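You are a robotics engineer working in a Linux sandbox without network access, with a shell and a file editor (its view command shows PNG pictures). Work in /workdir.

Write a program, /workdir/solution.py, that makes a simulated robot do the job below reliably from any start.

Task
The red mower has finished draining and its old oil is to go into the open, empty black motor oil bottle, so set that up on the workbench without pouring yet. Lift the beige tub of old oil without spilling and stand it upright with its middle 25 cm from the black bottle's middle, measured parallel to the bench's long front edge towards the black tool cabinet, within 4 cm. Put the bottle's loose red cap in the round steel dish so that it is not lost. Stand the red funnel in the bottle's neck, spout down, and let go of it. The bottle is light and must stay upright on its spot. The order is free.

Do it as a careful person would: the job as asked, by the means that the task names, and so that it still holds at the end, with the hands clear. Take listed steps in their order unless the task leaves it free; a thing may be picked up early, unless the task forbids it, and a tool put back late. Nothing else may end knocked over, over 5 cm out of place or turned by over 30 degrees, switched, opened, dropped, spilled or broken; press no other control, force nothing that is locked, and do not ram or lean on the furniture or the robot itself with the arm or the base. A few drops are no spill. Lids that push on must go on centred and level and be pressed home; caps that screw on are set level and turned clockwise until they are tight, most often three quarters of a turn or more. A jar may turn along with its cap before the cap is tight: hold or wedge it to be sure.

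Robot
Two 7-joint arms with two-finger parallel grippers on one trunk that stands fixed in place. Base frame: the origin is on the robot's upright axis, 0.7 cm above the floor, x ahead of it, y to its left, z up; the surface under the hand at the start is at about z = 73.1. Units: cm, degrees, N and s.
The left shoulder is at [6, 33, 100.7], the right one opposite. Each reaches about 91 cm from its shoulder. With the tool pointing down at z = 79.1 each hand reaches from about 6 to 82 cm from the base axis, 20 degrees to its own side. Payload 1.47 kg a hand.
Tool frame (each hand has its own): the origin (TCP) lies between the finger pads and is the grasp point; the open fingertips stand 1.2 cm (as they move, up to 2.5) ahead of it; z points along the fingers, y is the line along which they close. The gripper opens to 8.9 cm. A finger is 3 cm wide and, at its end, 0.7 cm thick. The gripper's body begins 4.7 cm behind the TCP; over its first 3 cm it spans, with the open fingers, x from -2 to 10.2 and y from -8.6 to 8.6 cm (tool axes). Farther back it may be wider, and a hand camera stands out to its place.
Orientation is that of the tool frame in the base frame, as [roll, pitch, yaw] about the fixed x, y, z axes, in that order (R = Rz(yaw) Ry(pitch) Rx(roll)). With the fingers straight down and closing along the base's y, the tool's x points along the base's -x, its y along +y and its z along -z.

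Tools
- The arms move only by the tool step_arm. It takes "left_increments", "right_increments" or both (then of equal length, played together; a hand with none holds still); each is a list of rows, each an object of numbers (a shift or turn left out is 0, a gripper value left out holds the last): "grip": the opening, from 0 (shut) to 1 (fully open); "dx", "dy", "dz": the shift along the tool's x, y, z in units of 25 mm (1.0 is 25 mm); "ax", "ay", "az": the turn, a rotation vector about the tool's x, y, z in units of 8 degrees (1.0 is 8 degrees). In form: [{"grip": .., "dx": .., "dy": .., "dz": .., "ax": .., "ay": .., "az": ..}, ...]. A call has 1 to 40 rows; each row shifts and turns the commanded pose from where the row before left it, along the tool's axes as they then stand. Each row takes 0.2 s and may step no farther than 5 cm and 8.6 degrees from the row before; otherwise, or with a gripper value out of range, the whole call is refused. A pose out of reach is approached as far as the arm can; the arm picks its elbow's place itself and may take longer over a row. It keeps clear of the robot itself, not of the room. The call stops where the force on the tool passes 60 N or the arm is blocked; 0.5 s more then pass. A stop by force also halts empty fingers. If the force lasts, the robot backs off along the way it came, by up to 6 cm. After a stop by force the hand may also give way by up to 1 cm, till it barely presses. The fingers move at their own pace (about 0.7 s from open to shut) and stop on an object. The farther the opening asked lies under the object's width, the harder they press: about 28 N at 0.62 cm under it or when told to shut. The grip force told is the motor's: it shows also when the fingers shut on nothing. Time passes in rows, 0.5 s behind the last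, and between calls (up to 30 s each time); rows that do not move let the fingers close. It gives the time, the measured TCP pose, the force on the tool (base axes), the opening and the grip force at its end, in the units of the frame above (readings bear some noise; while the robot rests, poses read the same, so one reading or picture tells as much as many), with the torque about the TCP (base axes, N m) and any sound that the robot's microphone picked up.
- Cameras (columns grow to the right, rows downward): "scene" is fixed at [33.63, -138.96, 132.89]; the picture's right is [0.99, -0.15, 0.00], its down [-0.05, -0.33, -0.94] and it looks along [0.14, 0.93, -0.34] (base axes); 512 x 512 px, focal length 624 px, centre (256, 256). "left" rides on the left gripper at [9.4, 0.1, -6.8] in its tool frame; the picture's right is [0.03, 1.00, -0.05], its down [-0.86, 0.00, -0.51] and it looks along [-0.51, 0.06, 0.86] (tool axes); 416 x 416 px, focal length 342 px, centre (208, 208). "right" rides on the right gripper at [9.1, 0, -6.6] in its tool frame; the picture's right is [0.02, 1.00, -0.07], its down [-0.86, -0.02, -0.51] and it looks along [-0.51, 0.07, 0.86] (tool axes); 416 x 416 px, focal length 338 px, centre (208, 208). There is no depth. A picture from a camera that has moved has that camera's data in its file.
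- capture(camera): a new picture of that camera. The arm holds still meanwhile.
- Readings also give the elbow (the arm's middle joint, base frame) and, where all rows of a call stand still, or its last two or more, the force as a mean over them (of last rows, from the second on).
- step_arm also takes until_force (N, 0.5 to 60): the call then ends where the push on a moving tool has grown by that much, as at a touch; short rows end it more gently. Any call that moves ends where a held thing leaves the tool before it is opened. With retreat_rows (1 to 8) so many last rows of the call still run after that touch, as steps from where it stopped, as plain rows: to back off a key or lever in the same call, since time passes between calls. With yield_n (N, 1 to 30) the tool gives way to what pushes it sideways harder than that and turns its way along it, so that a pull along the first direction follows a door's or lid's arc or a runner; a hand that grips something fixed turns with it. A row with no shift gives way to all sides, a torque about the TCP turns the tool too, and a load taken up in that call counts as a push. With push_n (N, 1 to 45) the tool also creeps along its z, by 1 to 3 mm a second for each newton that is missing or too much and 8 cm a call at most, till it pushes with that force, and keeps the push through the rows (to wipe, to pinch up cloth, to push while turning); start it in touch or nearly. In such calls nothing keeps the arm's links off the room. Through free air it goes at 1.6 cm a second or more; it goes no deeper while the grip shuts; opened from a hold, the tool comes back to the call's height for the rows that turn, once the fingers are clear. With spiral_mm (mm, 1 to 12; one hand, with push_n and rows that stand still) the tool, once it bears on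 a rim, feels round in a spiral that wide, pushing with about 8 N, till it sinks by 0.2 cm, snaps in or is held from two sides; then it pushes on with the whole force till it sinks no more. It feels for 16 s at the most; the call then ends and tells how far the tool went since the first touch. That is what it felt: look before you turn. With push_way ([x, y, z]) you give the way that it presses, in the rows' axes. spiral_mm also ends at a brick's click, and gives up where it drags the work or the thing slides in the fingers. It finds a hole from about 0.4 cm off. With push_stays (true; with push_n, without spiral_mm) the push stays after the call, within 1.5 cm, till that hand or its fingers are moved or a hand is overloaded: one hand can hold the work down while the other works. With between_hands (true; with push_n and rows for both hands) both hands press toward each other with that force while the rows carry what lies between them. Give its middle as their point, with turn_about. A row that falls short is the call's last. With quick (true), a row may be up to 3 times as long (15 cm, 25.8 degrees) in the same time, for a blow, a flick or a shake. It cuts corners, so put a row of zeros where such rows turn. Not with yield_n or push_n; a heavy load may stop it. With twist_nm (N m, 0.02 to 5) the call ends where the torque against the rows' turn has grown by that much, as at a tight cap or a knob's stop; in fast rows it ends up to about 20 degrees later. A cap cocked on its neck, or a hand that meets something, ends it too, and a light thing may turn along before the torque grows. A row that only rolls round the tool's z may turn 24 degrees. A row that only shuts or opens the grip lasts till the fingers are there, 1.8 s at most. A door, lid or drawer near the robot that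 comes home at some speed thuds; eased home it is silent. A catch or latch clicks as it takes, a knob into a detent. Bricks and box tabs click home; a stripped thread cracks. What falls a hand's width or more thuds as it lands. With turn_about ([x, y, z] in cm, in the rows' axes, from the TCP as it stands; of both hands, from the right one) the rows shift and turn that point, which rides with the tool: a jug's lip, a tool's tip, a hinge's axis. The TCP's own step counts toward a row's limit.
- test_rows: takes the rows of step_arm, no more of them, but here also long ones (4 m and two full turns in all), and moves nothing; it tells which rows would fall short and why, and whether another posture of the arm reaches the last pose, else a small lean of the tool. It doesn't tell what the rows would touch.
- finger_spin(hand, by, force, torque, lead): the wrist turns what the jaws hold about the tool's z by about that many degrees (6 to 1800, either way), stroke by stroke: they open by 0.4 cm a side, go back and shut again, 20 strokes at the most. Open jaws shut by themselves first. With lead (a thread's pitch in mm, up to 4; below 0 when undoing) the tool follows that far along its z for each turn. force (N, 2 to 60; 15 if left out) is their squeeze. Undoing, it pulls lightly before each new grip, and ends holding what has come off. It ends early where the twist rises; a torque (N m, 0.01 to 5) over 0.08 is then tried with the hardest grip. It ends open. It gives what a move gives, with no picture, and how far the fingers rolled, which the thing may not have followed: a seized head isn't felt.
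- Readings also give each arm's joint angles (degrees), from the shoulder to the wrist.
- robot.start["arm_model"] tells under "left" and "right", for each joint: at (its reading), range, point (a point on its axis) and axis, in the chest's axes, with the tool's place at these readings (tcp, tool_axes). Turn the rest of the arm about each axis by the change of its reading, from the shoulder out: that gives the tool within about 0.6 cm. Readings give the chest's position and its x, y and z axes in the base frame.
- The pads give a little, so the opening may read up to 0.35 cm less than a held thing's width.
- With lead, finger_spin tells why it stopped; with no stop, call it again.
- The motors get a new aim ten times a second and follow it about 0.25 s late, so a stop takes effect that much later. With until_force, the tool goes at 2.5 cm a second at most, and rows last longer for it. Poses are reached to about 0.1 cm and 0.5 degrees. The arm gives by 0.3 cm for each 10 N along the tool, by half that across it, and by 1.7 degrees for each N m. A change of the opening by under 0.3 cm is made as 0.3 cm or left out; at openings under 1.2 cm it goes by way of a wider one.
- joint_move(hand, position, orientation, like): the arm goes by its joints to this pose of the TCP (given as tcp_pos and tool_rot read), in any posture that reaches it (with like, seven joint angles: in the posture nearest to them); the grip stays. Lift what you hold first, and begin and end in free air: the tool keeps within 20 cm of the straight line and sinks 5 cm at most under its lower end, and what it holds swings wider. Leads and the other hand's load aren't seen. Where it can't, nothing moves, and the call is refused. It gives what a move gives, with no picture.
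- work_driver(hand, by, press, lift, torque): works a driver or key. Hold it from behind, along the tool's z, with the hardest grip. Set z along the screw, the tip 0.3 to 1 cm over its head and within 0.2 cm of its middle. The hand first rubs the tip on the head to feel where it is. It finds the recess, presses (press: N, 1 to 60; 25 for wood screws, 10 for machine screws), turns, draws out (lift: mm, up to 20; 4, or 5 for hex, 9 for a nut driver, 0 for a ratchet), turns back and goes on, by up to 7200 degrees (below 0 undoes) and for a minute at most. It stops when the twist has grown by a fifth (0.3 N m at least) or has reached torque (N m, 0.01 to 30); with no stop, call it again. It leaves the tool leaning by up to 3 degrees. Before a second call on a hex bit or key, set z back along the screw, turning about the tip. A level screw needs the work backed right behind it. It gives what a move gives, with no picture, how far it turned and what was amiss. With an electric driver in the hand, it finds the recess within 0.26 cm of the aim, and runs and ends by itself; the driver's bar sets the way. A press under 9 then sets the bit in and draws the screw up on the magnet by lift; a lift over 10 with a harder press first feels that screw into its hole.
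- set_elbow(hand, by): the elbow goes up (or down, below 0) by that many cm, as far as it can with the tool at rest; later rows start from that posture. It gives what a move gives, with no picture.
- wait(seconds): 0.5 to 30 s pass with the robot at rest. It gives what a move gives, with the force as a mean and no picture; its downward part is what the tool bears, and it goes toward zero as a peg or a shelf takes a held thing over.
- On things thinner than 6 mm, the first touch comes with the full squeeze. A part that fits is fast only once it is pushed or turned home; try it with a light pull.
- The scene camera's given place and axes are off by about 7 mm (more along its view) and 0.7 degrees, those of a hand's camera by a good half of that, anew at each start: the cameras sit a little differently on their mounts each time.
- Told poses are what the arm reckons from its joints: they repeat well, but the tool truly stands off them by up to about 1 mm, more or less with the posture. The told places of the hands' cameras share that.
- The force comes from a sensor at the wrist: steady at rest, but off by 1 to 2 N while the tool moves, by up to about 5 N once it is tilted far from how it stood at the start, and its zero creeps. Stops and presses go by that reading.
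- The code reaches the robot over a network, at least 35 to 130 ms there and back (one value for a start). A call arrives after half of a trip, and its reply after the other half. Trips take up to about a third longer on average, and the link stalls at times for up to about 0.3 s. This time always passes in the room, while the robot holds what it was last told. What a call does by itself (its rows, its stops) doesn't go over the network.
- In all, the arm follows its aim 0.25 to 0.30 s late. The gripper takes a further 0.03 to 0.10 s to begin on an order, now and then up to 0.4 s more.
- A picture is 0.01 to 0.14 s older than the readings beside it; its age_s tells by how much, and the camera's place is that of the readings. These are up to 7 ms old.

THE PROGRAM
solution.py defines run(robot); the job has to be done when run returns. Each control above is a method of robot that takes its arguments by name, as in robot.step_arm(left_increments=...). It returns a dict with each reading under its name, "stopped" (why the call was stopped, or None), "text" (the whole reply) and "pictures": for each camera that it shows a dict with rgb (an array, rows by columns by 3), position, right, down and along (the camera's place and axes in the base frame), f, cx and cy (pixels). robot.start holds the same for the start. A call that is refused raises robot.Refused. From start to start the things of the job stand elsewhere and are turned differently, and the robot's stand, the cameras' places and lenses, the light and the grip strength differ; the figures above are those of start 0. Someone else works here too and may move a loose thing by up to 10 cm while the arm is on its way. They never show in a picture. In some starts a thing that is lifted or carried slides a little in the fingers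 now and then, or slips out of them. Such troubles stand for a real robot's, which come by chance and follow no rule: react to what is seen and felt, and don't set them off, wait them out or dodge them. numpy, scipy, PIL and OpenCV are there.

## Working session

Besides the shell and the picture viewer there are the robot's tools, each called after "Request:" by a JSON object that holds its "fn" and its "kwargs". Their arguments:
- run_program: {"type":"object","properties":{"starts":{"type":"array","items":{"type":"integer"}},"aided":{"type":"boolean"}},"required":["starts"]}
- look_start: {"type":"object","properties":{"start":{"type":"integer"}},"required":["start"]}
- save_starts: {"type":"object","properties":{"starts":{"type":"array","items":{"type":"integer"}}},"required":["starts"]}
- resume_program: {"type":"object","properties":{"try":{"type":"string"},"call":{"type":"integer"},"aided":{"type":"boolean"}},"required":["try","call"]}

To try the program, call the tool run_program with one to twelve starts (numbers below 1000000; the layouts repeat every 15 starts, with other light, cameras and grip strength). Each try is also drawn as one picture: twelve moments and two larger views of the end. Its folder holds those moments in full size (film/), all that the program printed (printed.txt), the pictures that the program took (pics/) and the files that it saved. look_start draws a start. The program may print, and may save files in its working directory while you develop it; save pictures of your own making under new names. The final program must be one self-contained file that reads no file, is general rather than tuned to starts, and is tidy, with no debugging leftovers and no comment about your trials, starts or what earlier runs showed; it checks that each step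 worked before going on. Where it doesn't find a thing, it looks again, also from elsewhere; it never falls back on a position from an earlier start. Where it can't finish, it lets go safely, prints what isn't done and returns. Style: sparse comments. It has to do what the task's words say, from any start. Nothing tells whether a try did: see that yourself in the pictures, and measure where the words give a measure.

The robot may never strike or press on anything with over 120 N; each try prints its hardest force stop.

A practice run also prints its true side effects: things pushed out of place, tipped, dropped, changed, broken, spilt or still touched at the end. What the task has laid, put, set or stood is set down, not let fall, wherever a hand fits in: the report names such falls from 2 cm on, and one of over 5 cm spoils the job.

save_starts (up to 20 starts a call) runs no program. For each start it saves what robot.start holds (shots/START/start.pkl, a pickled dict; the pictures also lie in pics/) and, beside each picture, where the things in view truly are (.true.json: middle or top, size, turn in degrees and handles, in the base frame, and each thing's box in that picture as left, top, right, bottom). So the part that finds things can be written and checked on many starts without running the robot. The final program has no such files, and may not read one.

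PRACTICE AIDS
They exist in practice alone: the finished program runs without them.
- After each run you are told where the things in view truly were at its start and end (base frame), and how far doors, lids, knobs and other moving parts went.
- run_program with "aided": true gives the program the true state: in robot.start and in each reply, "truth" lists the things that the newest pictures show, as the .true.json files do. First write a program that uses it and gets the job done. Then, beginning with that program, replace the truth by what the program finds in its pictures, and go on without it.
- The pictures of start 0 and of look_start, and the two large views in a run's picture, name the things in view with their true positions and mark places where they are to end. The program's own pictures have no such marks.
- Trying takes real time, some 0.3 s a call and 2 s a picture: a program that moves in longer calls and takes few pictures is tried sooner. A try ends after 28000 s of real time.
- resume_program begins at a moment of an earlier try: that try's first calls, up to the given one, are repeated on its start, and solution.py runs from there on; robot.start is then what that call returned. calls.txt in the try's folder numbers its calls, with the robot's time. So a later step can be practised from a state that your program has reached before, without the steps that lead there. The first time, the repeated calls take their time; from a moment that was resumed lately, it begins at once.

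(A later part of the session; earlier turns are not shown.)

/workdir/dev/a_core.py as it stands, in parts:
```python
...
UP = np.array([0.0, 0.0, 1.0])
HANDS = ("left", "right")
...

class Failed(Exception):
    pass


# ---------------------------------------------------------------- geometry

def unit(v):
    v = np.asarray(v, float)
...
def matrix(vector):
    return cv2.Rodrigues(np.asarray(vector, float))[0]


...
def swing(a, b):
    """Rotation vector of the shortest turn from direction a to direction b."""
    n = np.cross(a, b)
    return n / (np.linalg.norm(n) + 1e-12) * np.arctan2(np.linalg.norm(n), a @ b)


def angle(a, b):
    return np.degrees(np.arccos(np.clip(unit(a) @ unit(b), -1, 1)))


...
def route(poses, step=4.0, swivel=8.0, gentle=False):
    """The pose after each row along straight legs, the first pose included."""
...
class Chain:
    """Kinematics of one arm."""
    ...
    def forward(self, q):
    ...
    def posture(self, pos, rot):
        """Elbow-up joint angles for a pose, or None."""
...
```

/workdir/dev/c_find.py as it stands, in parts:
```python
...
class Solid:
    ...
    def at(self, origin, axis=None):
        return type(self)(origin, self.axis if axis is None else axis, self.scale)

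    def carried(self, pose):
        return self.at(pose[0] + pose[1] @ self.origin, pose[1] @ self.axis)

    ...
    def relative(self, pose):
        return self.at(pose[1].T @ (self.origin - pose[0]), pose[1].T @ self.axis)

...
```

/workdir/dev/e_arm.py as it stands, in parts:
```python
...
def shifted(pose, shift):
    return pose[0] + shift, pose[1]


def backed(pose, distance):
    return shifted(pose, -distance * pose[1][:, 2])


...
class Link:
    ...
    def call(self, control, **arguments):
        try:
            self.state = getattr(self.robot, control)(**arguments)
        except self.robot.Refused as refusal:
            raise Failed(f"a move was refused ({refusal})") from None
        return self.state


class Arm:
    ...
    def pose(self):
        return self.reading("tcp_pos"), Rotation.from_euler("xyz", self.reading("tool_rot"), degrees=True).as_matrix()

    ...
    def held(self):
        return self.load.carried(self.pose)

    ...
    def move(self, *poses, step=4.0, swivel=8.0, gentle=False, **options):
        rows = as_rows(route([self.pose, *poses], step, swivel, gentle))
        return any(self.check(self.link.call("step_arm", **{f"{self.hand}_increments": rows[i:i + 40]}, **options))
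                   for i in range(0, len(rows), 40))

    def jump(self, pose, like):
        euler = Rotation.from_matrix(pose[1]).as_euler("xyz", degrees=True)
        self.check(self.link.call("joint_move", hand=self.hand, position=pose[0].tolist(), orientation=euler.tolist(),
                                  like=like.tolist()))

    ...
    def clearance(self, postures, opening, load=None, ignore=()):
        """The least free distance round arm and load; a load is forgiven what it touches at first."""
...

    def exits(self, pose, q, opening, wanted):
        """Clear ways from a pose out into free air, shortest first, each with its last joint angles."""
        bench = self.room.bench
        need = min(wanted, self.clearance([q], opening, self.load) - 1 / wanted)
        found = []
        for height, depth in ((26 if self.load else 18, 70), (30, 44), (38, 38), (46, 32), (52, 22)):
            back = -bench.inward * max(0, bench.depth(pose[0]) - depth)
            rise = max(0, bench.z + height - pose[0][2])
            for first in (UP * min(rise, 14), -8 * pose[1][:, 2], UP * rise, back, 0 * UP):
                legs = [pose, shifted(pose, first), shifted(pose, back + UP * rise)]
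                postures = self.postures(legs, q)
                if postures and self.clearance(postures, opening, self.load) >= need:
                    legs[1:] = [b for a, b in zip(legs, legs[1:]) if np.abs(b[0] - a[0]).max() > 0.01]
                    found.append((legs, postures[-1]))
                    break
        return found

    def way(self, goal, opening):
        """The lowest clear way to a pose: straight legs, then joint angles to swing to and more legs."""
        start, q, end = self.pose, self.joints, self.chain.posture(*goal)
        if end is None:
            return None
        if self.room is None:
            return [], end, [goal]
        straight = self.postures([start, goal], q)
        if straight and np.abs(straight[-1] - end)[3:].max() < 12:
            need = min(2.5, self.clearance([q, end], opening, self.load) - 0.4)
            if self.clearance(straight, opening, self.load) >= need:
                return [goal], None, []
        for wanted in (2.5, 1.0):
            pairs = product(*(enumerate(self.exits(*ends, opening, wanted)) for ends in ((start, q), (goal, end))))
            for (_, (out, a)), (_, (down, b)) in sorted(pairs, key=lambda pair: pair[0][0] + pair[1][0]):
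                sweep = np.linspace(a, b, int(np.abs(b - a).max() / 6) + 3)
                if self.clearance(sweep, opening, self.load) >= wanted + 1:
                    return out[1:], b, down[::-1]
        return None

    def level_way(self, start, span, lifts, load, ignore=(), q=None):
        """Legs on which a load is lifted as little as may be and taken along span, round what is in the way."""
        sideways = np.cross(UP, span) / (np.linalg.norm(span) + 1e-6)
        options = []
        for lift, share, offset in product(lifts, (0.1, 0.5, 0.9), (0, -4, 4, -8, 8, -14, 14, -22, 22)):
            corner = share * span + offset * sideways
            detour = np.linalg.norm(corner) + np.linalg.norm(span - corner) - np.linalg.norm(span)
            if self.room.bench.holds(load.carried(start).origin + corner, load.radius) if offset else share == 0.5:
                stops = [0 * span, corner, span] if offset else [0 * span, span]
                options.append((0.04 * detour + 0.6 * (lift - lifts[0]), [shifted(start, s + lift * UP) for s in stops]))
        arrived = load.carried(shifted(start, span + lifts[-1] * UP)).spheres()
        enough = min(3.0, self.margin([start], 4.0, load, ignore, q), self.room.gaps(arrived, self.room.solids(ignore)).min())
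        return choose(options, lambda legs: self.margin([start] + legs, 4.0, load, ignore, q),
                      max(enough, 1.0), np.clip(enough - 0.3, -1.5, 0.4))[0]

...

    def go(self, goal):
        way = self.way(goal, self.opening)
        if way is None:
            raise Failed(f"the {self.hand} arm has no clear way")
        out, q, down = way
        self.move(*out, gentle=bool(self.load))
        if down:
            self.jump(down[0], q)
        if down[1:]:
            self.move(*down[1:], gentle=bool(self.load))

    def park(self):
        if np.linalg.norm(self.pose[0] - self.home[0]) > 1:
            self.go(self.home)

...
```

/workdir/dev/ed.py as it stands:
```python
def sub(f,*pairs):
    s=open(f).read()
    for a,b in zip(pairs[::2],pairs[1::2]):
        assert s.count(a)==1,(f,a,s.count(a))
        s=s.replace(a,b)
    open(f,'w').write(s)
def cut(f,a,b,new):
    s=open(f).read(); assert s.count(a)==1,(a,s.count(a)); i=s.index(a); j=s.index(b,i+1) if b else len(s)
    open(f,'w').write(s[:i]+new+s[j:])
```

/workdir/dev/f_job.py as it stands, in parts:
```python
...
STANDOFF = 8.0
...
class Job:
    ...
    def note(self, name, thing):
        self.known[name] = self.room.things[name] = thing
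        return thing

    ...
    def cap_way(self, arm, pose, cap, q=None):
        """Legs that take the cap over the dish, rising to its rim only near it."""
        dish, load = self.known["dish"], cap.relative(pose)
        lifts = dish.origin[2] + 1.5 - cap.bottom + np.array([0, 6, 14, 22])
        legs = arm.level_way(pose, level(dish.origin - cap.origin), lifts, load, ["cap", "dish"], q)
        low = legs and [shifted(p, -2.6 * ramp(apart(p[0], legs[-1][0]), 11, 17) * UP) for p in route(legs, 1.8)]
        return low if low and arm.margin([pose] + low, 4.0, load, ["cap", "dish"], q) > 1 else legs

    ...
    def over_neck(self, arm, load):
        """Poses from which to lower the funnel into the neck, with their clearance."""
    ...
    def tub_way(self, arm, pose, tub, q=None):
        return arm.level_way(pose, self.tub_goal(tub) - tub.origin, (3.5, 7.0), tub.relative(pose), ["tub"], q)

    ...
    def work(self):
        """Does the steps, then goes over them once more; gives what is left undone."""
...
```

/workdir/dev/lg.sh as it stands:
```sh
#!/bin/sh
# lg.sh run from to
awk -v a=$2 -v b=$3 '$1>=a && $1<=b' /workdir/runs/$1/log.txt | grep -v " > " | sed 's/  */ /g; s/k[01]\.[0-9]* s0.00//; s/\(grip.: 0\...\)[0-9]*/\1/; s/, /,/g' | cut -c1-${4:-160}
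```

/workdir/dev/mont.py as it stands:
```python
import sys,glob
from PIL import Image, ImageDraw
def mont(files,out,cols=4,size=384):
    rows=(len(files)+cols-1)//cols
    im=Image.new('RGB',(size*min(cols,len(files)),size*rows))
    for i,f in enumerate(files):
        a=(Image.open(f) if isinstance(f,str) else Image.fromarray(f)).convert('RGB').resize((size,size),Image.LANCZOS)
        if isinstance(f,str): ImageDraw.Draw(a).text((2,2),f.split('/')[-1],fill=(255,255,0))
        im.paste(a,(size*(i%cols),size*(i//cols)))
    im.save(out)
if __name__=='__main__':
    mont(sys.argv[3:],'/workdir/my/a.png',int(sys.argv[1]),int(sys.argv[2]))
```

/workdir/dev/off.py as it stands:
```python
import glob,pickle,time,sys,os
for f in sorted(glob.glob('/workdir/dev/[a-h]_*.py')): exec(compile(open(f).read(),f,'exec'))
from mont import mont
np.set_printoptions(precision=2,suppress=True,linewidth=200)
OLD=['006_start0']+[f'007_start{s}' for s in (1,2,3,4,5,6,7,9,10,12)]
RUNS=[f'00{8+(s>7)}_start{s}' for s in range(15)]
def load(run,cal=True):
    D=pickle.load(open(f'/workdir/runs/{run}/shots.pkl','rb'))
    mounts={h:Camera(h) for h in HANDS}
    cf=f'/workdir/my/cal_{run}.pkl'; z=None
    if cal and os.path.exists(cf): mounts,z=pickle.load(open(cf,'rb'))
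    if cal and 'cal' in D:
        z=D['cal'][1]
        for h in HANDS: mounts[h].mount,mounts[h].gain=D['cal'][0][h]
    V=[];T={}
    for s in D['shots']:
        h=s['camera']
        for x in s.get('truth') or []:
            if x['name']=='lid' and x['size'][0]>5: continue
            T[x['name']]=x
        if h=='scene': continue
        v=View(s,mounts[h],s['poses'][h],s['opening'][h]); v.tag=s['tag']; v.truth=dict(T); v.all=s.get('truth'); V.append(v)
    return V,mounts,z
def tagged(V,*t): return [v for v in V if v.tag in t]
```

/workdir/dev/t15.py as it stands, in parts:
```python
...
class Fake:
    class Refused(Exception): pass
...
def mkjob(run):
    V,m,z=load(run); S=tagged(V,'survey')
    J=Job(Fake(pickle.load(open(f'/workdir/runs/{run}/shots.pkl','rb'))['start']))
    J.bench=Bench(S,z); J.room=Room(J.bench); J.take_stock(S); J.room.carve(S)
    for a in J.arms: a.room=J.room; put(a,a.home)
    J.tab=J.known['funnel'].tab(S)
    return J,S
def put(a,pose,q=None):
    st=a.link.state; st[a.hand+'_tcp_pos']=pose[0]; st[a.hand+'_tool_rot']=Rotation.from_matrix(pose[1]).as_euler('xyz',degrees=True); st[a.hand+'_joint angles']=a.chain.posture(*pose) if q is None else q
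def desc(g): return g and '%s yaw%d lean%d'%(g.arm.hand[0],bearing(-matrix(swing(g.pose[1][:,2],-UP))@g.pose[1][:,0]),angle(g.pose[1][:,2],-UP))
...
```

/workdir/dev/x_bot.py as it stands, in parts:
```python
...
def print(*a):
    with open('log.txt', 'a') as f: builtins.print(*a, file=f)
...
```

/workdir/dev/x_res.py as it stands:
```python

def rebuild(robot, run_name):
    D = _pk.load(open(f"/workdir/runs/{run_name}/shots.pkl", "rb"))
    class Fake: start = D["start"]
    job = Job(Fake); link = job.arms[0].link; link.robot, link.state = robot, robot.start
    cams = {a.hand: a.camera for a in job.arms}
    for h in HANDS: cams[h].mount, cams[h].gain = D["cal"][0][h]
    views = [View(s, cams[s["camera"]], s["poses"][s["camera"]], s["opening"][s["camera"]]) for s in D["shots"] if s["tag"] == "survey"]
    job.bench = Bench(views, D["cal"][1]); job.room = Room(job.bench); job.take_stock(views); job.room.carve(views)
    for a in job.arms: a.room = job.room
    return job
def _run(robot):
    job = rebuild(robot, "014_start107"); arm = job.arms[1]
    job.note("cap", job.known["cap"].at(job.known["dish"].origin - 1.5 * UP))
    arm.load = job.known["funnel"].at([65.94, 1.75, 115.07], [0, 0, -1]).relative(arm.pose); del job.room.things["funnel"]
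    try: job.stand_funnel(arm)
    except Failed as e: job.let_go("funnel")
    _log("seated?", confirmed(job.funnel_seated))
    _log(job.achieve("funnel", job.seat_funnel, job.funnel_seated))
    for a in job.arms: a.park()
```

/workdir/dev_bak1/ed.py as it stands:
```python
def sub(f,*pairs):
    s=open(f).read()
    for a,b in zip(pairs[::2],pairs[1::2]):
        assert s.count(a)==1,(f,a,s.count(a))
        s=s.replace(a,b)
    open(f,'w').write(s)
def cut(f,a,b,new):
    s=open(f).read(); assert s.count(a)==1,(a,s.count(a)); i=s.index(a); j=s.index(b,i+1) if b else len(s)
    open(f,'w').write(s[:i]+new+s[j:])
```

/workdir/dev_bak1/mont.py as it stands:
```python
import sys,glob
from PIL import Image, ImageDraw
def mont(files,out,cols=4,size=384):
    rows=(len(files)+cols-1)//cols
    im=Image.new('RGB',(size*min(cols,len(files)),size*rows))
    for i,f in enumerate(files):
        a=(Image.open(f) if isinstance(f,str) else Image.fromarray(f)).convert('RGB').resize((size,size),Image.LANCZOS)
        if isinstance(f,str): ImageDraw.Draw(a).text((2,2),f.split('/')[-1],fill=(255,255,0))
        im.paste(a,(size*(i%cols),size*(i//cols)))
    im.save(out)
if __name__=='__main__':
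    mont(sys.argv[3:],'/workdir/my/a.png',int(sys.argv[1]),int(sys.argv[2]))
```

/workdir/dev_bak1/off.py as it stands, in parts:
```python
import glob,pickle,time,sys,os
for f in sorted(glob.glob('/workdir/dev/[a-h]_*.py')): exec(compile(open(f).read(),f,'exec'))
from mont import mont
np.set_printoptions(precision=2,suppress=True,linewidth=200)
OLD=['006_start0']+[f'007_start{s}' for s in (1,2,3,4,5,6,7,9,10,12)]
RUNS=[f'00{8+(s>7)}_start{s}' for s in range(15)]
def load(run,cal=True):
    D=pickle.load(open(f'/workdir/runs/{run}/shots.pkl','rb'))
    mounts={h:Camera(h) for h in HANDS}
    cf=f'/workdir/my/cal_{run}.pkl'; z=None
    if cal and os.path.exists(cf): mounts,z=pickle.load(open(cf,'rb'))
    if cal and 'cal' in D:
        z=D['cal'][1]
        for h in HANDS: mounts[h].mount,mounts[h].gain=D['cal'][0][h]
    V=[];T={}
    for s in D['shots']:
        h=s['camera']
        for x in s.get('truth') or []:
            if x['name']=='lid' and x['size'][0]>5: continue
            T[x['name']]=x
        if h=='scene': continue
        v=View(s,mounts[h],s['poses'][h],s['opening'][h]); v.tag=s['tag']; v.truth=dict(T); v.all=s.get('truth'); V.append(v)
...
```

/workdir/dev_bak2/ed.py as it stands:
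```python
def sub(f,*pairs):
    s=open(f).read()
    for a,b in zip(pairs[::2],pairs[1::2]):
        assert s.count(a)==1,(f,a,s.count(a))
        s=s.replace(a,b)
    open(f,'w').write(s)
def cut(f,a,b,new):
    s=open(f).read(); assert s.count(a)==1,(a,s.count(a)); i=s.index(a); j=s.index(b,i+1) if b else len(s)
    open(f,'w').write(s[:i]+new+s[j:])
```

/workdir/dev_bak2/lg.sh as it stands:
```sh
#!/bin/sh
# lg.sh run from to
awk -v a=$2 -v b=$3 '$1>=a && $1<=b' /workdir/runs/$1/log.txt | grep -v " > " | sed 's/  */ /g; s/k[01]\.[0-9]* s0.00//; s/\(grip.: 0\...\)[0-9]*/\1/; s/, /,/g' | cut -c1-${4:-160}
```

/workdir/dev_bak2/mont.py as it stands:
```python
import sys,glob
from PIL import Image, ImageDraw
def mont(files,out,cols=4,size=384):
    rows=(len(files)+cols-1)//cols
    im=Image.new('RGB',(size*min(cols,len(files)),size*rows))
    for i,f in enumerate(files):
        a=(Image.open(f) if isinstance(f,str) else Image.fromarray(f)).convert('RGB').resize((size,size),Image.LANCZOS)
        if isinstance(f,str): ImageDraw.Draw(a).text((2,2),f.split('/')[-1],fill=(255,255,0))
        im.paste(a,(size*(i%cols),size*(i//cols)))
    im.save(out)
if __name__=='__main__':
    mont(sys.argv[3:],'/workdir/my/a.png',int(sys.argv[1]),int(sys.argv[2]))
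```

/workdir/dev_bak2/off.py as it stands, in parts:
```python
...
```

```bash
cd /workdir/dev; sh lg.sh 020_start107 0 200 150 | grep -E "^ ?(45|47|69|93|116|118|119|120) " | grep "~"; cat > t27.py <<'E'
from off import *
import pickle as _pk
exec(open('x_res.py').read().split('def _run')[0])
D=pickle.load(open('/workdir/runs/020_start107/shots.pkl','rb'))
class R: start=dict(D['start'])
job=rebuild(R,'014_start107'); arm=job.arms[0]
job.note("cap", job.known["cap"].at(job.known["dish"].origin - 1.5 * UP)); del job.room.things['funnel']
import re
L=open('/workdir/runs/020_start107/log.txt').read().split('\n')
for n,o,ax in ((46,[42.86,10.02,93.79],[-0.03,0.05,-1]),(70,[43.85,9,93.57],[-.04,.02,-1])):
    s=[s for s in D['shots'] if s['n']==n][0]; pose=s['poses']['left']
    q=eval(re.search(r' q (\[.*?\])',[l for l in L if l.split()[:1]==[str(n-1)]][0])[1])
    st=job.arms[0].link.state
    st['left_tcp_pos']=pose[0]; st['left_tool_rot']=Rotation.from_matrix(pose[1]).as_euler('xyz',degrees=True); st['left_joint angles']=q; st['left_opening']=0.67
    arm.load=job.known['funnel'].at(o,ax).relative(pose)
    print(n,q,[ (l[-1][0],np.round(a)) for l,a in arm.exits(pose,np.array(q,float),0.67,2.5)])
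    for p,m in job.over_neck(arm,arm.load):
        e=arm.chain.posture(*p); w=arm.way(p,0.67)
        print('  ',p[0],round(m,1),np.round(e),len(arm.exits(p,e,0.67,2.5)),w and (w[0][-1][0],np.round(w[1]),w[2][0][0]))
        if not w:
            for (out,a),(dn,b) in product(arm.exits(pose,np.array(q,float),0.67,1.0),arm.exits(p,e,0.67,1.0)):
                sw=np.linspace(a,b,40); P=np.array([arm.chain.forward(x)[0] for x in sw])
                print('      ',out[-1][0],dn[-1][0],'%.1f %.1f'%(arm.clearance(sw,0.67,arm.load),arm.clearance(sw,0.67)),P.min(0),P.max(0)) if abs(out[-1][0][2]-dn[-1][0][2])<1 else 0
E
python3 t27.py | cut -c1-400 | head -50
```

```text
 45 243.4 ~ step_ l 14 [45.8,5.14,93.2] F [0.6,-2.0,-1.2] o 0.67 q [40,35,1,74,-11,105,-107] 
 47 246.0 ~ step_ l 7 [45.78,5.06,103.82] F [0.6,-1.9,-1.4] o 0.67 q [40,36,1,55,-12,123,-110] 
 69 292.0 ~ step_ l 14 [48.82,6.08,93.11] F [0.6,-1.8,-2.1] o 0.67 q [33,43,-3,61,2,112,-89] 
 93 343.7 ~ step_ l 14 [49.08,5.87,93.11] F [0.6,-1.9,-1.6] o 0.72 q [32,44,-2,59,2,113,-88] 
116 391.8 ~ step_ l 14 [47.76,4.53,93.24] F [0.8,-1.8,-1.3] o 0.96 q [36,42,3,63,-8,110,80] 
118 394.5 ~ step_ l 7 [47.72,4.56,103.77] F [0.6,-2.1,-1.5] o 0.96 q [38,48,1,34,-9,132,77] 
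119 399.0 ~ joint l 0 [54.59,4.66,123.88] F [0.0,1.3,0.6] o 0.96 q [36,-6,-4,93,-3,58,-86] 
120 401.7 ~ step_ l 10 [60.71,4.31,116.97] F [-0.1,1.4,0.9] o 0.96 q [33,2,-6,95,1,48,-91] 
46 [40, 35, 1, 74, -11, 105, -107] [(array([ 45.8 ,   5.14, 103.86]), array([  41.,   36.,    0.,   55.,  -12.,  123., -110.])), (array([ 45.8 ,   5.14, 107.86]), array([  41.,   41.,   -0.,   41.,  -13.,  132., -112.]))]
   [ 60.09   1.68 117.1 ] 5.0 [ 36.  10.   0.  83. -23.  63. 135.] 5 (array([ 45.8 ,   5.14, 103.86]), array([ 39.,   4.,   2.,  78., -23.,  74., 135.]), array([ 54.5 ,   1.88, 123.86]))
   [ 60.4    3.64 117.1 ] 5.0 [ 30.   4.   0.  92.  -9.  52. 106.] 5 (array([ 45.8 ,   5.14, 103.86]), array([ 32.,  -3.,   2.,  89., -10.,  63., 108.]), array([ 54.57,   3.85, 123.86]))
   [ 61.36   5.38 117.1 ] 5.0 [24.  4. -0. 91.  9. 52. 73.] 5 (array([ 45.8 ,   5.14, 103.86]), array([26., -5.,  1., 91.,  6., 62., 78.]), array([ 54.63,   5.62, 123.86]))
   [ 62.86   6.69 117.1 ] 5.0 [18. 10. -0. 82. 23. 63. 45.] 5 (array([ 45.8 ,   5.14, 103.86]), array([20., -3.,  1., 87., 20., 70., 50.]), array([ 54.68,   6.97, 123.86]))
   [ 64.71   7.4  117.1 ] 4.2 [13. 23. -0. 62. 30. 80. 24.] 5 (array([ 45.8 ,   5.14, 103.86]), array([15., 13., -0., 76., 30., 76., 23.]), array([ 60.7 ,   7.54, 117.1 ]))
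   [ 60.47  -0.27 117.1 ] 2.3 [ 42.  22.   0.  63. -30.  80. 155.] 5 (array([ 45.8 ,   5.14, 103.86]), array([ 46.,  17.,   1.,  59., -31.,  91., 155.]), array([ 54.43,  -0.06, 123.86]))
70 [33, 43, -3, 61, 2, 112, -89] []
   [ 63.87   7.23 117.15] 5.0 [15. 17. -0. 72. 29. 73. 31.] 5 None
   [ 60.11   0.83 117.15] 5.0 [ 39.  13.   0.  78. -27.  68. 145.] 5 None
   [ 62.13   6.24 117.15] 5.0 [21.  7. -0. 88. 19. 57. 54.] 5 None
   [ 60.13   2.83 117.15] 5.0 [ 33.   5.   0.  90. -15.  54. 119.] 5 None
   [ 60.83   4.71 117.15] 5.0 [27.  3. -0. 93.  3. 50. 86.] 5 None
   [ 60.78  -1.06 117.15] 0.4 [ 43.  29.   0.  52. -32.  88. 162.] 4 None
```

```bash
cd /workdir/dev; grep -h REFUSED ../runs/*/log.txt | cut -c1-150 | sed 's/^ *[0-9]* *[0-9.]* *//' | sort | uniq -c | sort -rn | head -20; cat > t28.py <<'E'
from off import *
import re
D=pickle.load(open('/workdir/runs/014_start107/shots.pkl','rb'))
C={h[0]:Chain(D['start'],h) for h in HANDS}
def dev(h,a,b):
    P=np.array([C[h].forward(x)[0] for x in np.linspace(a,b,40)])
    d=P[-1]-P[0]; t=np.clip((P-P[0])@d/(d@d+1e-9),0,1)
    return np.linalg.norm(P-P[0]-t[:,None]*d,axis=1).max(), min(P[0,2],P[-1,2])-P[:,2].min(), np.abs(np.subtract(b,a)).max()
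print(dev('l',[40,36,1,55,-12,123,-110],[39,4,2,78,-23,74,135]))
A=[]
for r in sorted(glob.glob('/workdir/runs/01[2349]_*')):
    last={}
    for l in open(r+'/log.txt'):
        m=re.search(r'~ (\w+) (\w) .* q (\[.*?\])',l)
        if m:
            q=eval(m[3])
            if m[1]=='joint' and m[2] in last: A.append(dev(m[2],last[m[2]],q))
            last[m[2]]=q
A=np.array(A); print(len(A),np.sort(A,0)[-12:].T)
E
python3 t28.py
```

```text
      1 REFUSED left [40.00304662 -7.16323203 97.36999265] it found no way there; nothing moved
      1 REFUSED joint_move a move was refused (it found no way there; nothing moved)
(np.float64(2.3993752230347085), np.float64(0.0), np.int64(245))
536 [[ 12.99  13.46  13.61  13.99  14.98  15.49  17.55  18.08  19.24  19.31  20.59  20.62]
 [  0.07   0.07   0.07   0.07   0.07   0.09   0.11   0.15   0.23   0.33   0.68   1.15]
 [263.   263.   264.   274.   274.   274.   275.   275.   275.   276.   278.   280.  ]]
```

```bash
cd /workdir/dev; cat > /tmp/e.py <<'E'
from ed import *
cut('e_arm.py',"    def exits(self","    def level_way(",'''    def exits(self, pose, q, opening, wanted):
        """Clear ways from a pose out into free air, shortest first, each with its last joint angles."""
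        bench, (pos, rot) = self.room.bench, pose
        need = min(wanted, self.clearance([q], opening, self.load) - 1 / wanted)
        plumb = matrix(swing(rot[:, 2], -UP)) @ rot
        found = []
        for height, depth in ((26 if self.load else 18, 70), (30, 44), (38, 38), (46, 32), (52, 22)):
            back = -bench.inward * max(0, bench.depth(pos) - depth)
            rise = max(0, bench.z + height - pos[2])
            firsts = UP * min(rise, 14), -8 * rot[:, 2], UP * rise, back, 0 * UP
            for last, first in product([rot] + [plumb] * int(angle(rot[:, 2], -UP) > 15), firsts):
                legs = [pose, shifted(pose, first), (pos + back + UP * rise, last)]
                postures = self.postures(legs, q)
                if postures and abs(postures[-1][5]) < 118 and self.clearance(postures, opening, self.load) >= need:
                    legs[1:] = [b for a, b in zip(legs, legs[1:]) if len(route([a, b])) > 1]
                    found.append((legs, postures[-1]))
                    break
        return found

    def ways(self, goal, opening):
        """Yields clear ways to a pose, lowest first: straight legs, then joint angles to swing to and more legs."""
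        start, q, end = self.pose, self.joints, self.chain.posture(*goal)
        if end is None:
            return
        if self.room is None:
            yield [], end, [goal]
            return
        straight = self.postures([start, goal], q)
        if straight and np.abs(straight[-1] - end)[3:].max() < 12:
            need = min(2.5, self.clearance([q, end], opening, self.load) - 0.4)
            if self.clearance(straight, opening, self.load) >= need:
                yield [goal], None, []
        for wanted in (2.5, 1.0):
            pairs = product(*(enumerate(self.exits(*ends, opening, wanted)) for ends in ((start, q), (goal, end))))
            for (_, (out, a)), (_, (down, b)) in sorted(pairs, key=lambda pair: pair[0][0] + pair[1][0]):
                sweep = np.linspace(a, b, int(np.abs(b - a).max() / 6) + 3)
                if self.clearance(sweep, opening, self.load) >= wanted + 1:
                    yield out[1:], b, down[::-1]

    def can_go(self, goal, opening):
        return any(self.ways(goal, opening))

''')
cut('e_arm.py',"    def go(self","    def park(",'''    def go(self, goal):
        for skip in (0, 2, 5):
            for out, q, down in islice(self.ways(goal, self.opening), skip, skip + 1):
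                with suppress(Refused):
                    self.move(*out, gentle=bool(self.load))
                    if down:
                        self.jump(down[0], q)
                    self.move(*down[1:], gentle=bool(self.load))
                    return
        raise Failed(f"the {self.hand} arm has no clear way")

''')
sub('e_arm.py','raise Failed(f"a move was refused','raise Refused(f"a move was refused')
sub('a_core.py','class Failed(Exception):\n    pass\n','class Failed(Exception):\n    """A step did not work."""\n\n\nclass Refused(Failed):\n    """The robot would not make a move."""\n')
s=open('f_job.py').read().replace('arm.way(','arm.can_go('); open('f_job.py','w').write(s)
E
PYTHONPATH=. python3 /tmp/e.py && sh mk.sh; grep -n "\.way(" t*.py | cut -c1-120; sed -i 's/w=arm.way(p,0.67)/w=next(arm.ways(p,0.67),None)/' t27.py;  python3 t27.py | cut -c1-300 | head -30; cat t15.py t21.py t22.py
```

```text
1756 solution.py
t15.py:18:        t=time.process_time(); g=next((g for g in f(J.known[n]) if g.arm.way(backed(g.pose,STANDOFF),g.opening
t15.py:28:                t=time.process_time(); p=next((p for p in J.over_neck(a,a.load) if a.way(p[0],1)),None); out.a
t21.py:23:            g=next((g for g in f(F) if g.arm.way(backed(g.pose,STANDOFF),g.opening)),None)
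t27.py:18:        e=arm.chain.posture(*p); w=arm.way(p,0.67)
46 [40, 35, 1, 74, -11, 105, -107] [(array([ 45.8 ,   5.14, 103.86]), array([  34.,    1.,    1.,  104.,   -0.,   75., -113.])), (array([ 45.8 ,   5.14, 107.86]), array([  34.,    1.,    1.,   97.,   -0.,   82., -113.])), (array([ 45.8 ,   5.14, 115.86]), array([  34.,    5.,    1.,   80.,   -0.,   
   [ 60.09   1.68 117.1 ] 5.0 [ 36.  10.   0.  83. -23.  63. 135.] 5 (array([ 45.8 ,   5.14, 103.86]), array([ 39.,   4.,   2.,  78., -23.,  74., 135.]), array([ 54.5 ,   1.88, 123.86]))
   [ 60.4    3.64 117.1 ] 5.0 [ 30.   4.   0.  92.  -9.  52. 106.] 5 (array([ 45.8 ,   5.14, 103.86]), array([ 32.,  -3.,   2.,  89., -10.,  63., 108.]), array([ 54.57,   3.85, 123.86]))
   [ 61.36   5.38 117.1 ] 5.0 [24.  4. -0. 91.  9. 52. 73.] 5 (array([ 45.8 ,   5.14, 103.86]), array([26., -5.,  1., 91.,  6., 62., 78.]), array([ 54.63,   5.62, 123.86]))
   [ 62.86   6.69 117.1 ] 5.0 [18. 10. -0. 82. 23. 63. 45.] 5 (array([ 45.8 ,   5.14, 103.86]), array([20., -3.,  1., 87., 20., 70., 50.]), array([ 54.68,   6.97, 123.86]))
   [ 64.71   7.4  117.1 ] 4.2 [13. 23. -0. 62. 30. 80. 24.] 5 (array([ 45.8 ,   5.14, 103.86]), array([15., 13., -0., 76., 30., 76., 23.]), array([ 60.7 ,   7.54, 117.1 ]))
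   [ 60.47  -0.27 117.1 ] 2.3 [ 42.  22.   0.  63. -30.  80. 155.] 5 (array([ 45.8 ,   5.14, 103.86]), array([ 46.,  17.,   1.,  59., -31.,  91., 155.]), array([ 54.43,  -0.06, 123.86]))
70 [33, 43, -3, 61, 2, 112, -89] [(array([ 48.82,   6.08, 103.86]), array([ 35.,   5.,  -3.,  99.,   0.,  76., -88.])), (array([ 48.82,   6.08, 107.86]), array([ 35.,   5.,  -3.,  92.,   0.,  82., -88.])), (array([ 48.82,   6.08, 115.86]), array([ 35.,   9.,  -3.,  74.,   1.,  97., -88.]))]
   [ 63.87   7.23 117.15] 5.0 [15. 17. -0. 72. 29. 73. 31.] 5 (array([ 48.82,   6.08, 103.86]), array([17.,  1.,  0., 82., 27., 77., 36.]), array([ 54.7 ,   7.55, 123.86]))
   [ 60.11   0.83 117.15] 5.0 [ 39.  13.   0.  78. -27.  68. 145.] 5 (array([ 48.82,   6.08, 103.86]), array([ 42.,   8.,   2.,  73., -27.,  79., 145.]), array([ 54.47,   1.02, 123.86]))
   [ 62.13   6.24 117.15] 5.0 [21.  7. -0. 88. 19. 57. 54.] 5 (array([ 48.82,   6.08, 103.86]), array([22., -5.,  1., 90., 16., 65., 60.]), array([ 54.66,   6.5 , 123.86]))
   [ 60.13   2.83 117.15] 5.0 [ 33.   5.   0.  90. -15.  54. 119.] 5 (array([ 48.82,   6.08, 103.86]), array([ 35.,  -1.,   2.,  87., -16.,  65., 120.]), array([ 54.54,   3.03, 123.86]))
   [ 60.83   4.71 117.15] 5.0 [27.  3. -0. 93.  3. 50. 86.] 5 (array([ 48.82,   6.08, 103.86]), array([28., -6.,  1., 92.,  0., 60., 90.]), array([ 54.61,   4.93, 123.86]))
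   [ 60.78  -1.06 117.15] 0.4 [ 43.  29.   0.  52. -32.  88. 162.] 4 (array([ 48.82,   6.08, 107.86]), array([ 43.,  29.,   0.,  52., -32.,  88., 162.]), array([ 60.78,  -1.06, 117.15]))
from t7 import *
class Fake:
    class Refused(Exception): pass
    def __init__(s,start): s.start=dict(start)
def mkjob(run):
    V,m,z=load(run); S=tagged(V,'survey')
    J=Job(Fake(pickle.load(open(f'/workdir/runs/{run}/shots.pkl','rb'))['start']))
    J.bench=Bench(S,z); J.room=Room(J.bench); J.take_stock(S); J.room.carve(S)
    for a in J.arms: a.room=J.room; put(a,a.home)
    J.tab=J.known['funnel'].tab(S)
    return J,S
def put(a,pose,q=None):
    st=a.link.state; st[a.hand+'_tcp_pos']=pose[0]; st[a.hand+'_tool_rot']=Rotation.from_matrix(pose[1]).as_euler('xyz',degrees=True); st[a.hand+'_joint angles']=a.chain.posture(*pose) if q is None else q
def desc(g): return g and '%s yaw%d lean%d'%(g.arm.hand[0],bearing(-matrix(swing(g.pose[1][:,2],-UP))@g.pose[1][:,0]),angle(g.pose[1][:,2],-UP))
def plan_all(J):
    out=[]; ok=True
    for n,f in (('cap',J.cap_grasps),('funnel',J.funnel_grasps),('funnel',J.funnel_grasps),('tub',J.tub_grasps)):
        t=time.process_time(); g=next((g for g in f(J.known[n]) if g.arm.way(backed(g.pose,STANDOFF),g.opening)),None); out.append('| %s %.1fs'%(desc(g),time.process_time()-t))
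        F=J.known['funnel']; ok&=bool(g)
        if n=='cap' and g:
            C=J.known['cap']; D=J.known['dish']; w=J.cap_way(g.arm,g.pose,C)
            out.append('h%.0f'%(w[-1][0][2]-g.pose[0][2]) if w else 'NOCARRY'); ok&=bool(w); J.note('cap',C.at(D.origin-UP))
        if n=='funnel' and g and g.opening>4:
            l=F.relative(g.pose).carried(g.then[-1]); out.append('to %s hd %d'%(np.round(l.middle-F.middle)[:2].astype(int),bearing(l.axis))); J.note(n,F.lying(level(l.middle)+J.bench.z*UP,bearing(l.axis))); J.tab=None
        elif n=='funnel':
            if g:
                a=g.arm; u=[g.pose]+g.then; put(a,u[-1],a.postures([backed(g.pose,8)]+u)[-1]); a.load=F.relative(g.pose); del J.room.things['funnel']
                t=time.process_time(); p=next((p for p in J.over_neck(a,a.load) if a.way(p[0],1)),None); out.append('neck m%.1f %.1fs'%(p[1],time.process_time()-t) if p else 'NONECK'); ok&=bool(p)
                a.load=None; put(a,a.home)
            J.note(n,F.at(J.known['bottle'].origin+7.5*UP,-UP))
        if n=='tub' and g:
            T=J.known['tub']; w=J.tub_way(g.arm,g.pose,T); out.append('legs%d h%.1f m%.1f'%(len(w)-1,w[0][0][2]-g.pose[0][2],g.arm.margin(w,4,T.relative(g.pose),['tub'])))
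    return ok,out
if __name__=='__main__':
  for run in [RUNS[int(i)] for i in sys.argv[1:]] or RUNS:
    J,S=mkjob(run); print(run[9:],*plan_all(J)[1])
# random dropped funnels / caps / tubs
from t15 import *
import copy
what=sys.argv[1]; N=int(sys.argv[2]); rng=np.random.default_rng(int(sys.argv[3])); ims=[]; tot=[0,0]
for run in [RUNS[int(i)] for i in sys.argv[4:]] or RUNS:
    J,S=mkjob(run); K=dict(J.known); im=mapimg(S,J.room); res=''; t0=time.process_time()
    px=lambda p: tuple(((p[:2]-AREA[0]+.5)/0.45)[::-1].round().astype(int).tolist())
    for k in range(N):
        for n,t in K.items(): J.note(n,t)
        if what=='tub': J.note('funnel',K['funnel'].at(K['bottle'].origin+7.5*UP,-UP))
        while True:
            if what=='funnel':
                c=K['bottle'].origin+rng.random()*(K['funnel'].origin+[10,0,0]-K['bottle'].origin)+rng.normal(0,12,3); c[2]=J.bench.z
                T=K[what].lying(c,rng.random()*360) if rng.random()<0.75 else K[what].at(c)
            elif what=='cap':
                c=K['cap'].origin+rng.random()*(K['dish'].origin-K['cap'].origin)+rng.normal(0,7,3); c[2]=K['cap'].origin[2]; T=K[what].at(c)
            else:
                c=K['tub'].origin+heading(rng.random()*360)*rng.uniform(4,10); T=K[what].at(c)
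            if apart(T.origin,K['dish'].origin)>7 and (what=='tub' or apart(T.origin,K['tub'].origin)>7) and J.bench.holds(T.spheres()[:,:3],0).all() and J.room.gaps(T.spheres(),J.room.solids([what])).min()>-0.5: break
        J.note(what,T); J.tab=None; f=getattr(J,what+'_grasps'); r=''
        for i in range(3):
            F=J.known[what]
            g=next((g for g in f(F) if g.arm.way(backed(g.pose,STANDOFF),g.opening)),None)
            r+='X' if not g else 's' if g.opening==5 else 'r'
            if r[-1]!='s': break
            l=F.relative(g.pose).carried(g.then[-1]); J.note(what,F.lying(level(l.middle)+J.bench.z*UP,bearing(l.axis)))
        res+=' '+r; tot[r[-1]=='r']+=1
        col=(255,0,255) if r[-1]!='r' else (0,255,0) if r=='r' else (0,200,255)
        cv2.circle(im,px(T.origin),3,col,1)
        if what=='funnel': cv2.line(im,px(T.origin),px(T.tip),col,1)
    print(run[9:],res,'%.0fs'%(time.process_time()-t0),flush=True); ims.append(im)
print(tot); show([ims[i:i+4] for i in range(0,len(ims),4)])
# random clutter and thing places
from t15 import *
N=int(sys.argv[1]); seed=int(sys.argv[2]); ims=[]; tot=[0,0]
def scene(J,K,H0,rng):
    B=J.bench; R=J.room
    for a in J.arms: put(a,a.home)
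    at=lambda d,y:np.r_[np.linalg.solve([B.inward[:2],[0,1]],[B.front+d,y]),0]
    while True:
        P=dict(tub=level(K['tub'].origin),cap=level(K['cap'].origin),bottle=at(rng.uniform(18,45),K['bottle'].origin[1]),funnel=at(rng.uniform(7,33),rng.uniform(-35,-10)),dish=at(rng.uniform(8,36),rng.uniform(0,45)))
        r=dict(tub=8,cap=2,bottle=6,funnel=6,dish=7.5)
        if all(apart(P[a],P[b])>r[a]+r[b]+3 for a,b in combinations(P,2)) and B.holds(P['dish'],7): break
    for n in P: J.note(n,K[n].at(P[n]+K[n].origin[2]*UP))
    P['goal']=P['bottle']+25*B.rightward; r['goal']=8
    H=H0*((B.depth(R.grid)>48)&(R.grid[...,1]>-8)&(H0<17)); cl=[]
    for k in range(3):
        rad,h=[(3.5,20),(3.5,17),(5.5,26),(8,24)][rng.integers(4)]
        while True:
            p=at(rng.uniform(8,58),rng.uniform(-50,45))
            if all(apart(p,P[n])>r[n]+rad+6 for n in P): break
        P[k]=p; r[k]=rad; H=np.maximum(H,h*(np.linalg.norm(level(R.grid-p),axis=-1)<rad))
    R.heights=H; R.field=ndimage.distance_transform_edt(np.arange(50)>=H[...,None])-0.7
    return P,r
if __name__=='__main__':
 for i in [int(i) for i in sys.argv[3:]] or range(15):
    J,S=mkjob(RUNS[i]); K=dict(J.known); H0=J.room.heights.copy(); tab=J.tab
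    for k in range(N):
        P,r=scene(J,K,H0,np.random.default_rng([seed,i,k])); J.tab=tab
        ok,out=plan_all(J); tot[ok]+=1
        if not ok or 'h7.0' in out[-1] or out[1] not in ('h6','h5'):
            print(i,k,*out,flush=True)
            im=cv2.applyColorMap(cv2.resize((J.room.heights*8).astype(np.uint8),None,fx=2.2,fy=2.2),cv2.COLORMAP_TURBO)[...,::-1].copy()
            for n in P:
                c=tuple(((P[n][:2]-AREA[0])*2.2)[::-1].round().astype(int).tolist()); cv2.circle(im,c,int(r[n]*2.2),(255,255,255)); cv2.putText(im,str(n)[0],(c[0]-4,c[1]+4),0,0.4,(255,255,255))
            cv2.putText(im,f'{i} {k}',(2,12),0,0.4,(255,255,0)); ims.append(im)
 print(tot); ims and show([ims[i:i+4] for i in range(0,len(ims),4)])
```

```bash
cd /workdir/dev; sed -i 's/\.way(/.can_go(/g' t15.py t21.py; cat > /tmp/e.py <<'E'
from ed import *
sub('t21.py',"            if r[-1]!='s': break\n","""            if g:
                a=g.arm; legs=g.then or (J.cap_way(a,g.pose,F) if what=='cap' else J.tub_way(a,g.pose,F)); pre=[backed(g.pose,8),g.pose]+legs
                def parks(path,q=None):
                    P=a.postures(path,q)
                    if not P: return False
                    put(a,path[-1],P[-1]); return a.can_go(a.home,4)
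                if what=='funnel' and r[-1]=='r':
                    put(a,pre[-1],a.postures(pre)[-1]); a.load=F.relative(g.pose); del J.room.things['funnel']
                    p=next((p for p,_ in J.over_neck(a,a.load) if a.can_go(p,1)),None); a.load=None; J.note(what,F.at(K['bottle'].origin+7.5*UP,-UP))
                    if p is None: r+='N'
                    elif not parks([p,shifted(p,-9.5*UP),backed(shifted(p,-9.5*UP),8)]): r+='P'
                else:
                    l=F.relative(g.pose); dn=shifted(pre[-1],-(l.carried(pre[-1]).bottom-J.bench.z-1.4*(what=='cap'))*UP); J.note(what,l.carried(dn))
                    if not parks(pre+[dn,backed(dn,12 if what=='cap' else 8)]): r+='P'
                put(a,a.home)
            if r[-1]!='s': break
""")
E
PYTHONPATH=. python3 /tmp/e.py; nproc; export OMP_NUM_THREADS=1; (python3 t21.py funnel 10 5 > /tmp/f.txt 2>&1 &  python3 t21.py cap 16 5 > /tmp/c.txt 2>&1 & python3 t21.py tub 8 5 > /tmp/t.txt 2>&1; wait); cat /tmp/f.txt /tmp/c.txt /tmp/t.txt
```

```text
2
0  r r sr r r sr sr r r sr 17s
1  r r r sr r r r r sr sr 15s
2  X r r X sr sr sr r X r 25s
3  r r r sr X sr r r r sr 25s
4  sr r r X r sr r sr sr r 52s
5  sr sr sr r sr r r sr sr sr 41s
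6  sr sr r sr r r X r sr r 18s
7  sr r r X r r r r sr r 15s
8  sr rN sr r sr sr r r r X 39s
9  r sr sr r sr r r r X r 17s
10  sr r r r r sr sr r sr r 36s
11  X sr sr sr r sr sr r sr sr 30s
12  r sr r r sr sr r X r r 24s
13  r r r sr r r r sr r sr 24s
14  r r sr sr sr r sr rN r r 20s
[13, 137]
0  r r r r r r r r r r r r r r r r 26s
1  r rP rP r rP r rP rP r rP r rP r rP rP r 17s
2  r r r r r r r r r r r r r r r r 18s
3  r r r r r r r r r r r r r r r r 31s
4  r r r r r r r r r r r r r r r r 29s
5  r r r r r r r r r r r r r r r r 13s
6  r r r r r r X r r X r X r r r r 34s
7  r r r r r r r r r r r r r r r r 15s
8  r r r r X r r r r r r r r r r r 31s
9  r r r r r r r r r r r r r r r r 22s
10  r r X r r r r r r r r r r r r r 23s
11  r r r r r r X r r r r r r r r r 16s
12  r r r r r r r r r r r r r r r r 23s
13  r r r r r r r r r r r r r r r r 16s
14  r r r r r r r r r r r r r r r r 20s
[15, 225]
0  r r r r X r r r 13s
1  r r r r r r r r 4s
2  r r r r r r r r 7s
3  r r r r r r r r 8s
4  r r r r r r r r 10s
5  r r r r r r r r 9s
6  r r r r r r r r 5s
7  r r r r r r r r 7s
8  r r r r r r r r 4s
9  r r r r r r r r 11s
10  r r r r r r r r 14s
11  r r X r r r r r 13s
12  r r X r r r r X 57s
13  r r r r r r r r 14s
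14  r r r r r r r r 8s
[4, 116]
```

```bash
cd /workdir/dev; cat > /tmp/e.py <<'E'
from ed import *
sub('t21.py',"        res+=' '+r;","        if r[-1]!='r': BAD.append((run,what,r,F.origin,F.axis))\n        res+=' '+r;","ims=[]; tot","BAD=[]; ims=[]; tot","print(tot);","pickle.dump(BAD,open(f'/tmp/bad_{what}.pkl','wb')); print(tot);","if not P: return False","if not P: print('nopost',[p[0] for p in path[-3:]],a.hand,desc(g),a.postures(path[:-1],q) and a.postures(path[:-1],q)[-1]); return False")
E
PYTHONPATH=. python3 /tmp/e.py; export OMP_NUM_THREADS=1; (python3 t21.py cap 8 5 1 > /tmp/c.txt 2>&1 &  python3 t21.py funnel 10 5 > /tmp/f.txt 2>&1; wait); cat /tmp/c.txt; tail -1 /tmp/f.txt
```

```text
1  r r rP rP r rP rP r 14s
[4, 4]
[13, 137]
```

View /workdir/my/a.png

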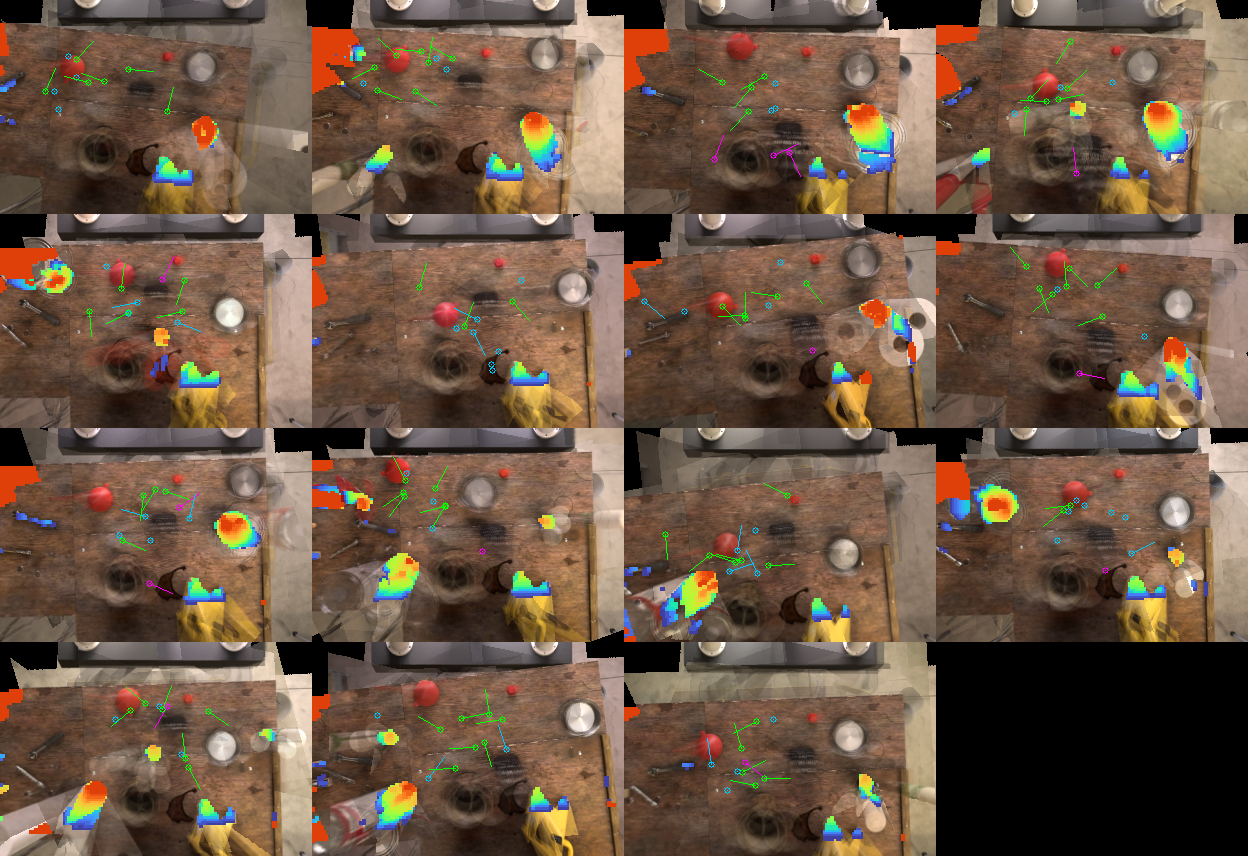

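```bash
cd /workdir/dev; cat > t29.py <<'E'
from t15 import *
for what in ('cap','funnel'):
  for run,w,r,o,ax in pickle.load(open(f'/tmp/bad_{what}.pkl','rb')):
    if r[-1]=='X': continue
    J,S=mkjob(run); F=J.note(what,J.known[what].at(o,ax)); J.tab=None
    g=next((g for g in getattr(J,what+'_grasps')(F) if g.arm.can_go(backed(g.pose,STANDOFF),g.opening)),None); a=g.arm
    legs=g.then or J.cap_way(a,g.pose,F); pre=[backed(g.pose,8),g.pose]+legs
    if what=='cap':
        l=F.relative(g.pose); dn=shifted(pre[-1],-(l.carried(pre[-1]).bottom-J.bench.z-1.4)*UP); J.note(what,l.carried(dn)); pre+=[dn,backed(dn,12)]; op=4
    else: a.load=F.relative(g.pose); del J.room.things['funnel']; op=1
    q=a.postures(pre)[-1]; put(a,pre[-1],q)
    print(run,r,desc(g),pre[-1][0],np.round(q),'clear %.1f %.1f'%(a.clearance([q],op,a.load),a.clearance([q],op)),'bottle',J.known['bottle'].origin, a.load and a.held.origin)
    for wanted in (2.5,1): print('   ',[(l[-1][0],np.round(e)) for l,e in a.exits(pre[-1],q,op,wanted)])
E
python3 t29.py | cut -c1-330
```

```text
008_start1 rP r yaw-40 lean0 [32.6  32.1  91.21] [ 67.  60.   1.  35.  -1.  85. -72.] clear 4.8 4.8 bottle [44.25 -1.14 95.51] None
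    []
    []
008_start1 rP r yaw-59 lean0 [32.6  32.1  91.21] [ 68.  60.   1.  35.  -1.  85. -52.] clear 7.5 7.5 bottle [44.25 -1.14 95.51] None
    []
    []
008_start1 rP r yaw-100 lean0 [32.6  32.1  91.21] [ 68.  60.   0.  35.  -0.  85. -12.] clear 6.7 6.7 bottle [44.25 -1.14 95.51] None
    []
    []
008_start1 rP r yaw-40 lean0 [32.6  32.1  91.21] [ 67.  60.   1.  35.  -1.  85. -72.] clear 4.8 4.8 bottle [44.25 -1.14 95.51] None
    []
    []
009_start8 rN r yaw-86 lean66 [32.47 13.64 89.27] [  56.   26.   28.  108.  115.  -44. -171.] clear 0.5 0.5 bottle [48.95  1.4  95.07] [37.25 16.05 89.81]
    []
    []
009_start14 rN l yaw153 lean34 [ 65.11 -10.55  91.81] [14. 61. 30. 45. 10. 72.  7.] clear 6.0 6.0 bottle [57.93  7.53 97.83] [ 63.33 -15.77  92.36]
    []
    []
```

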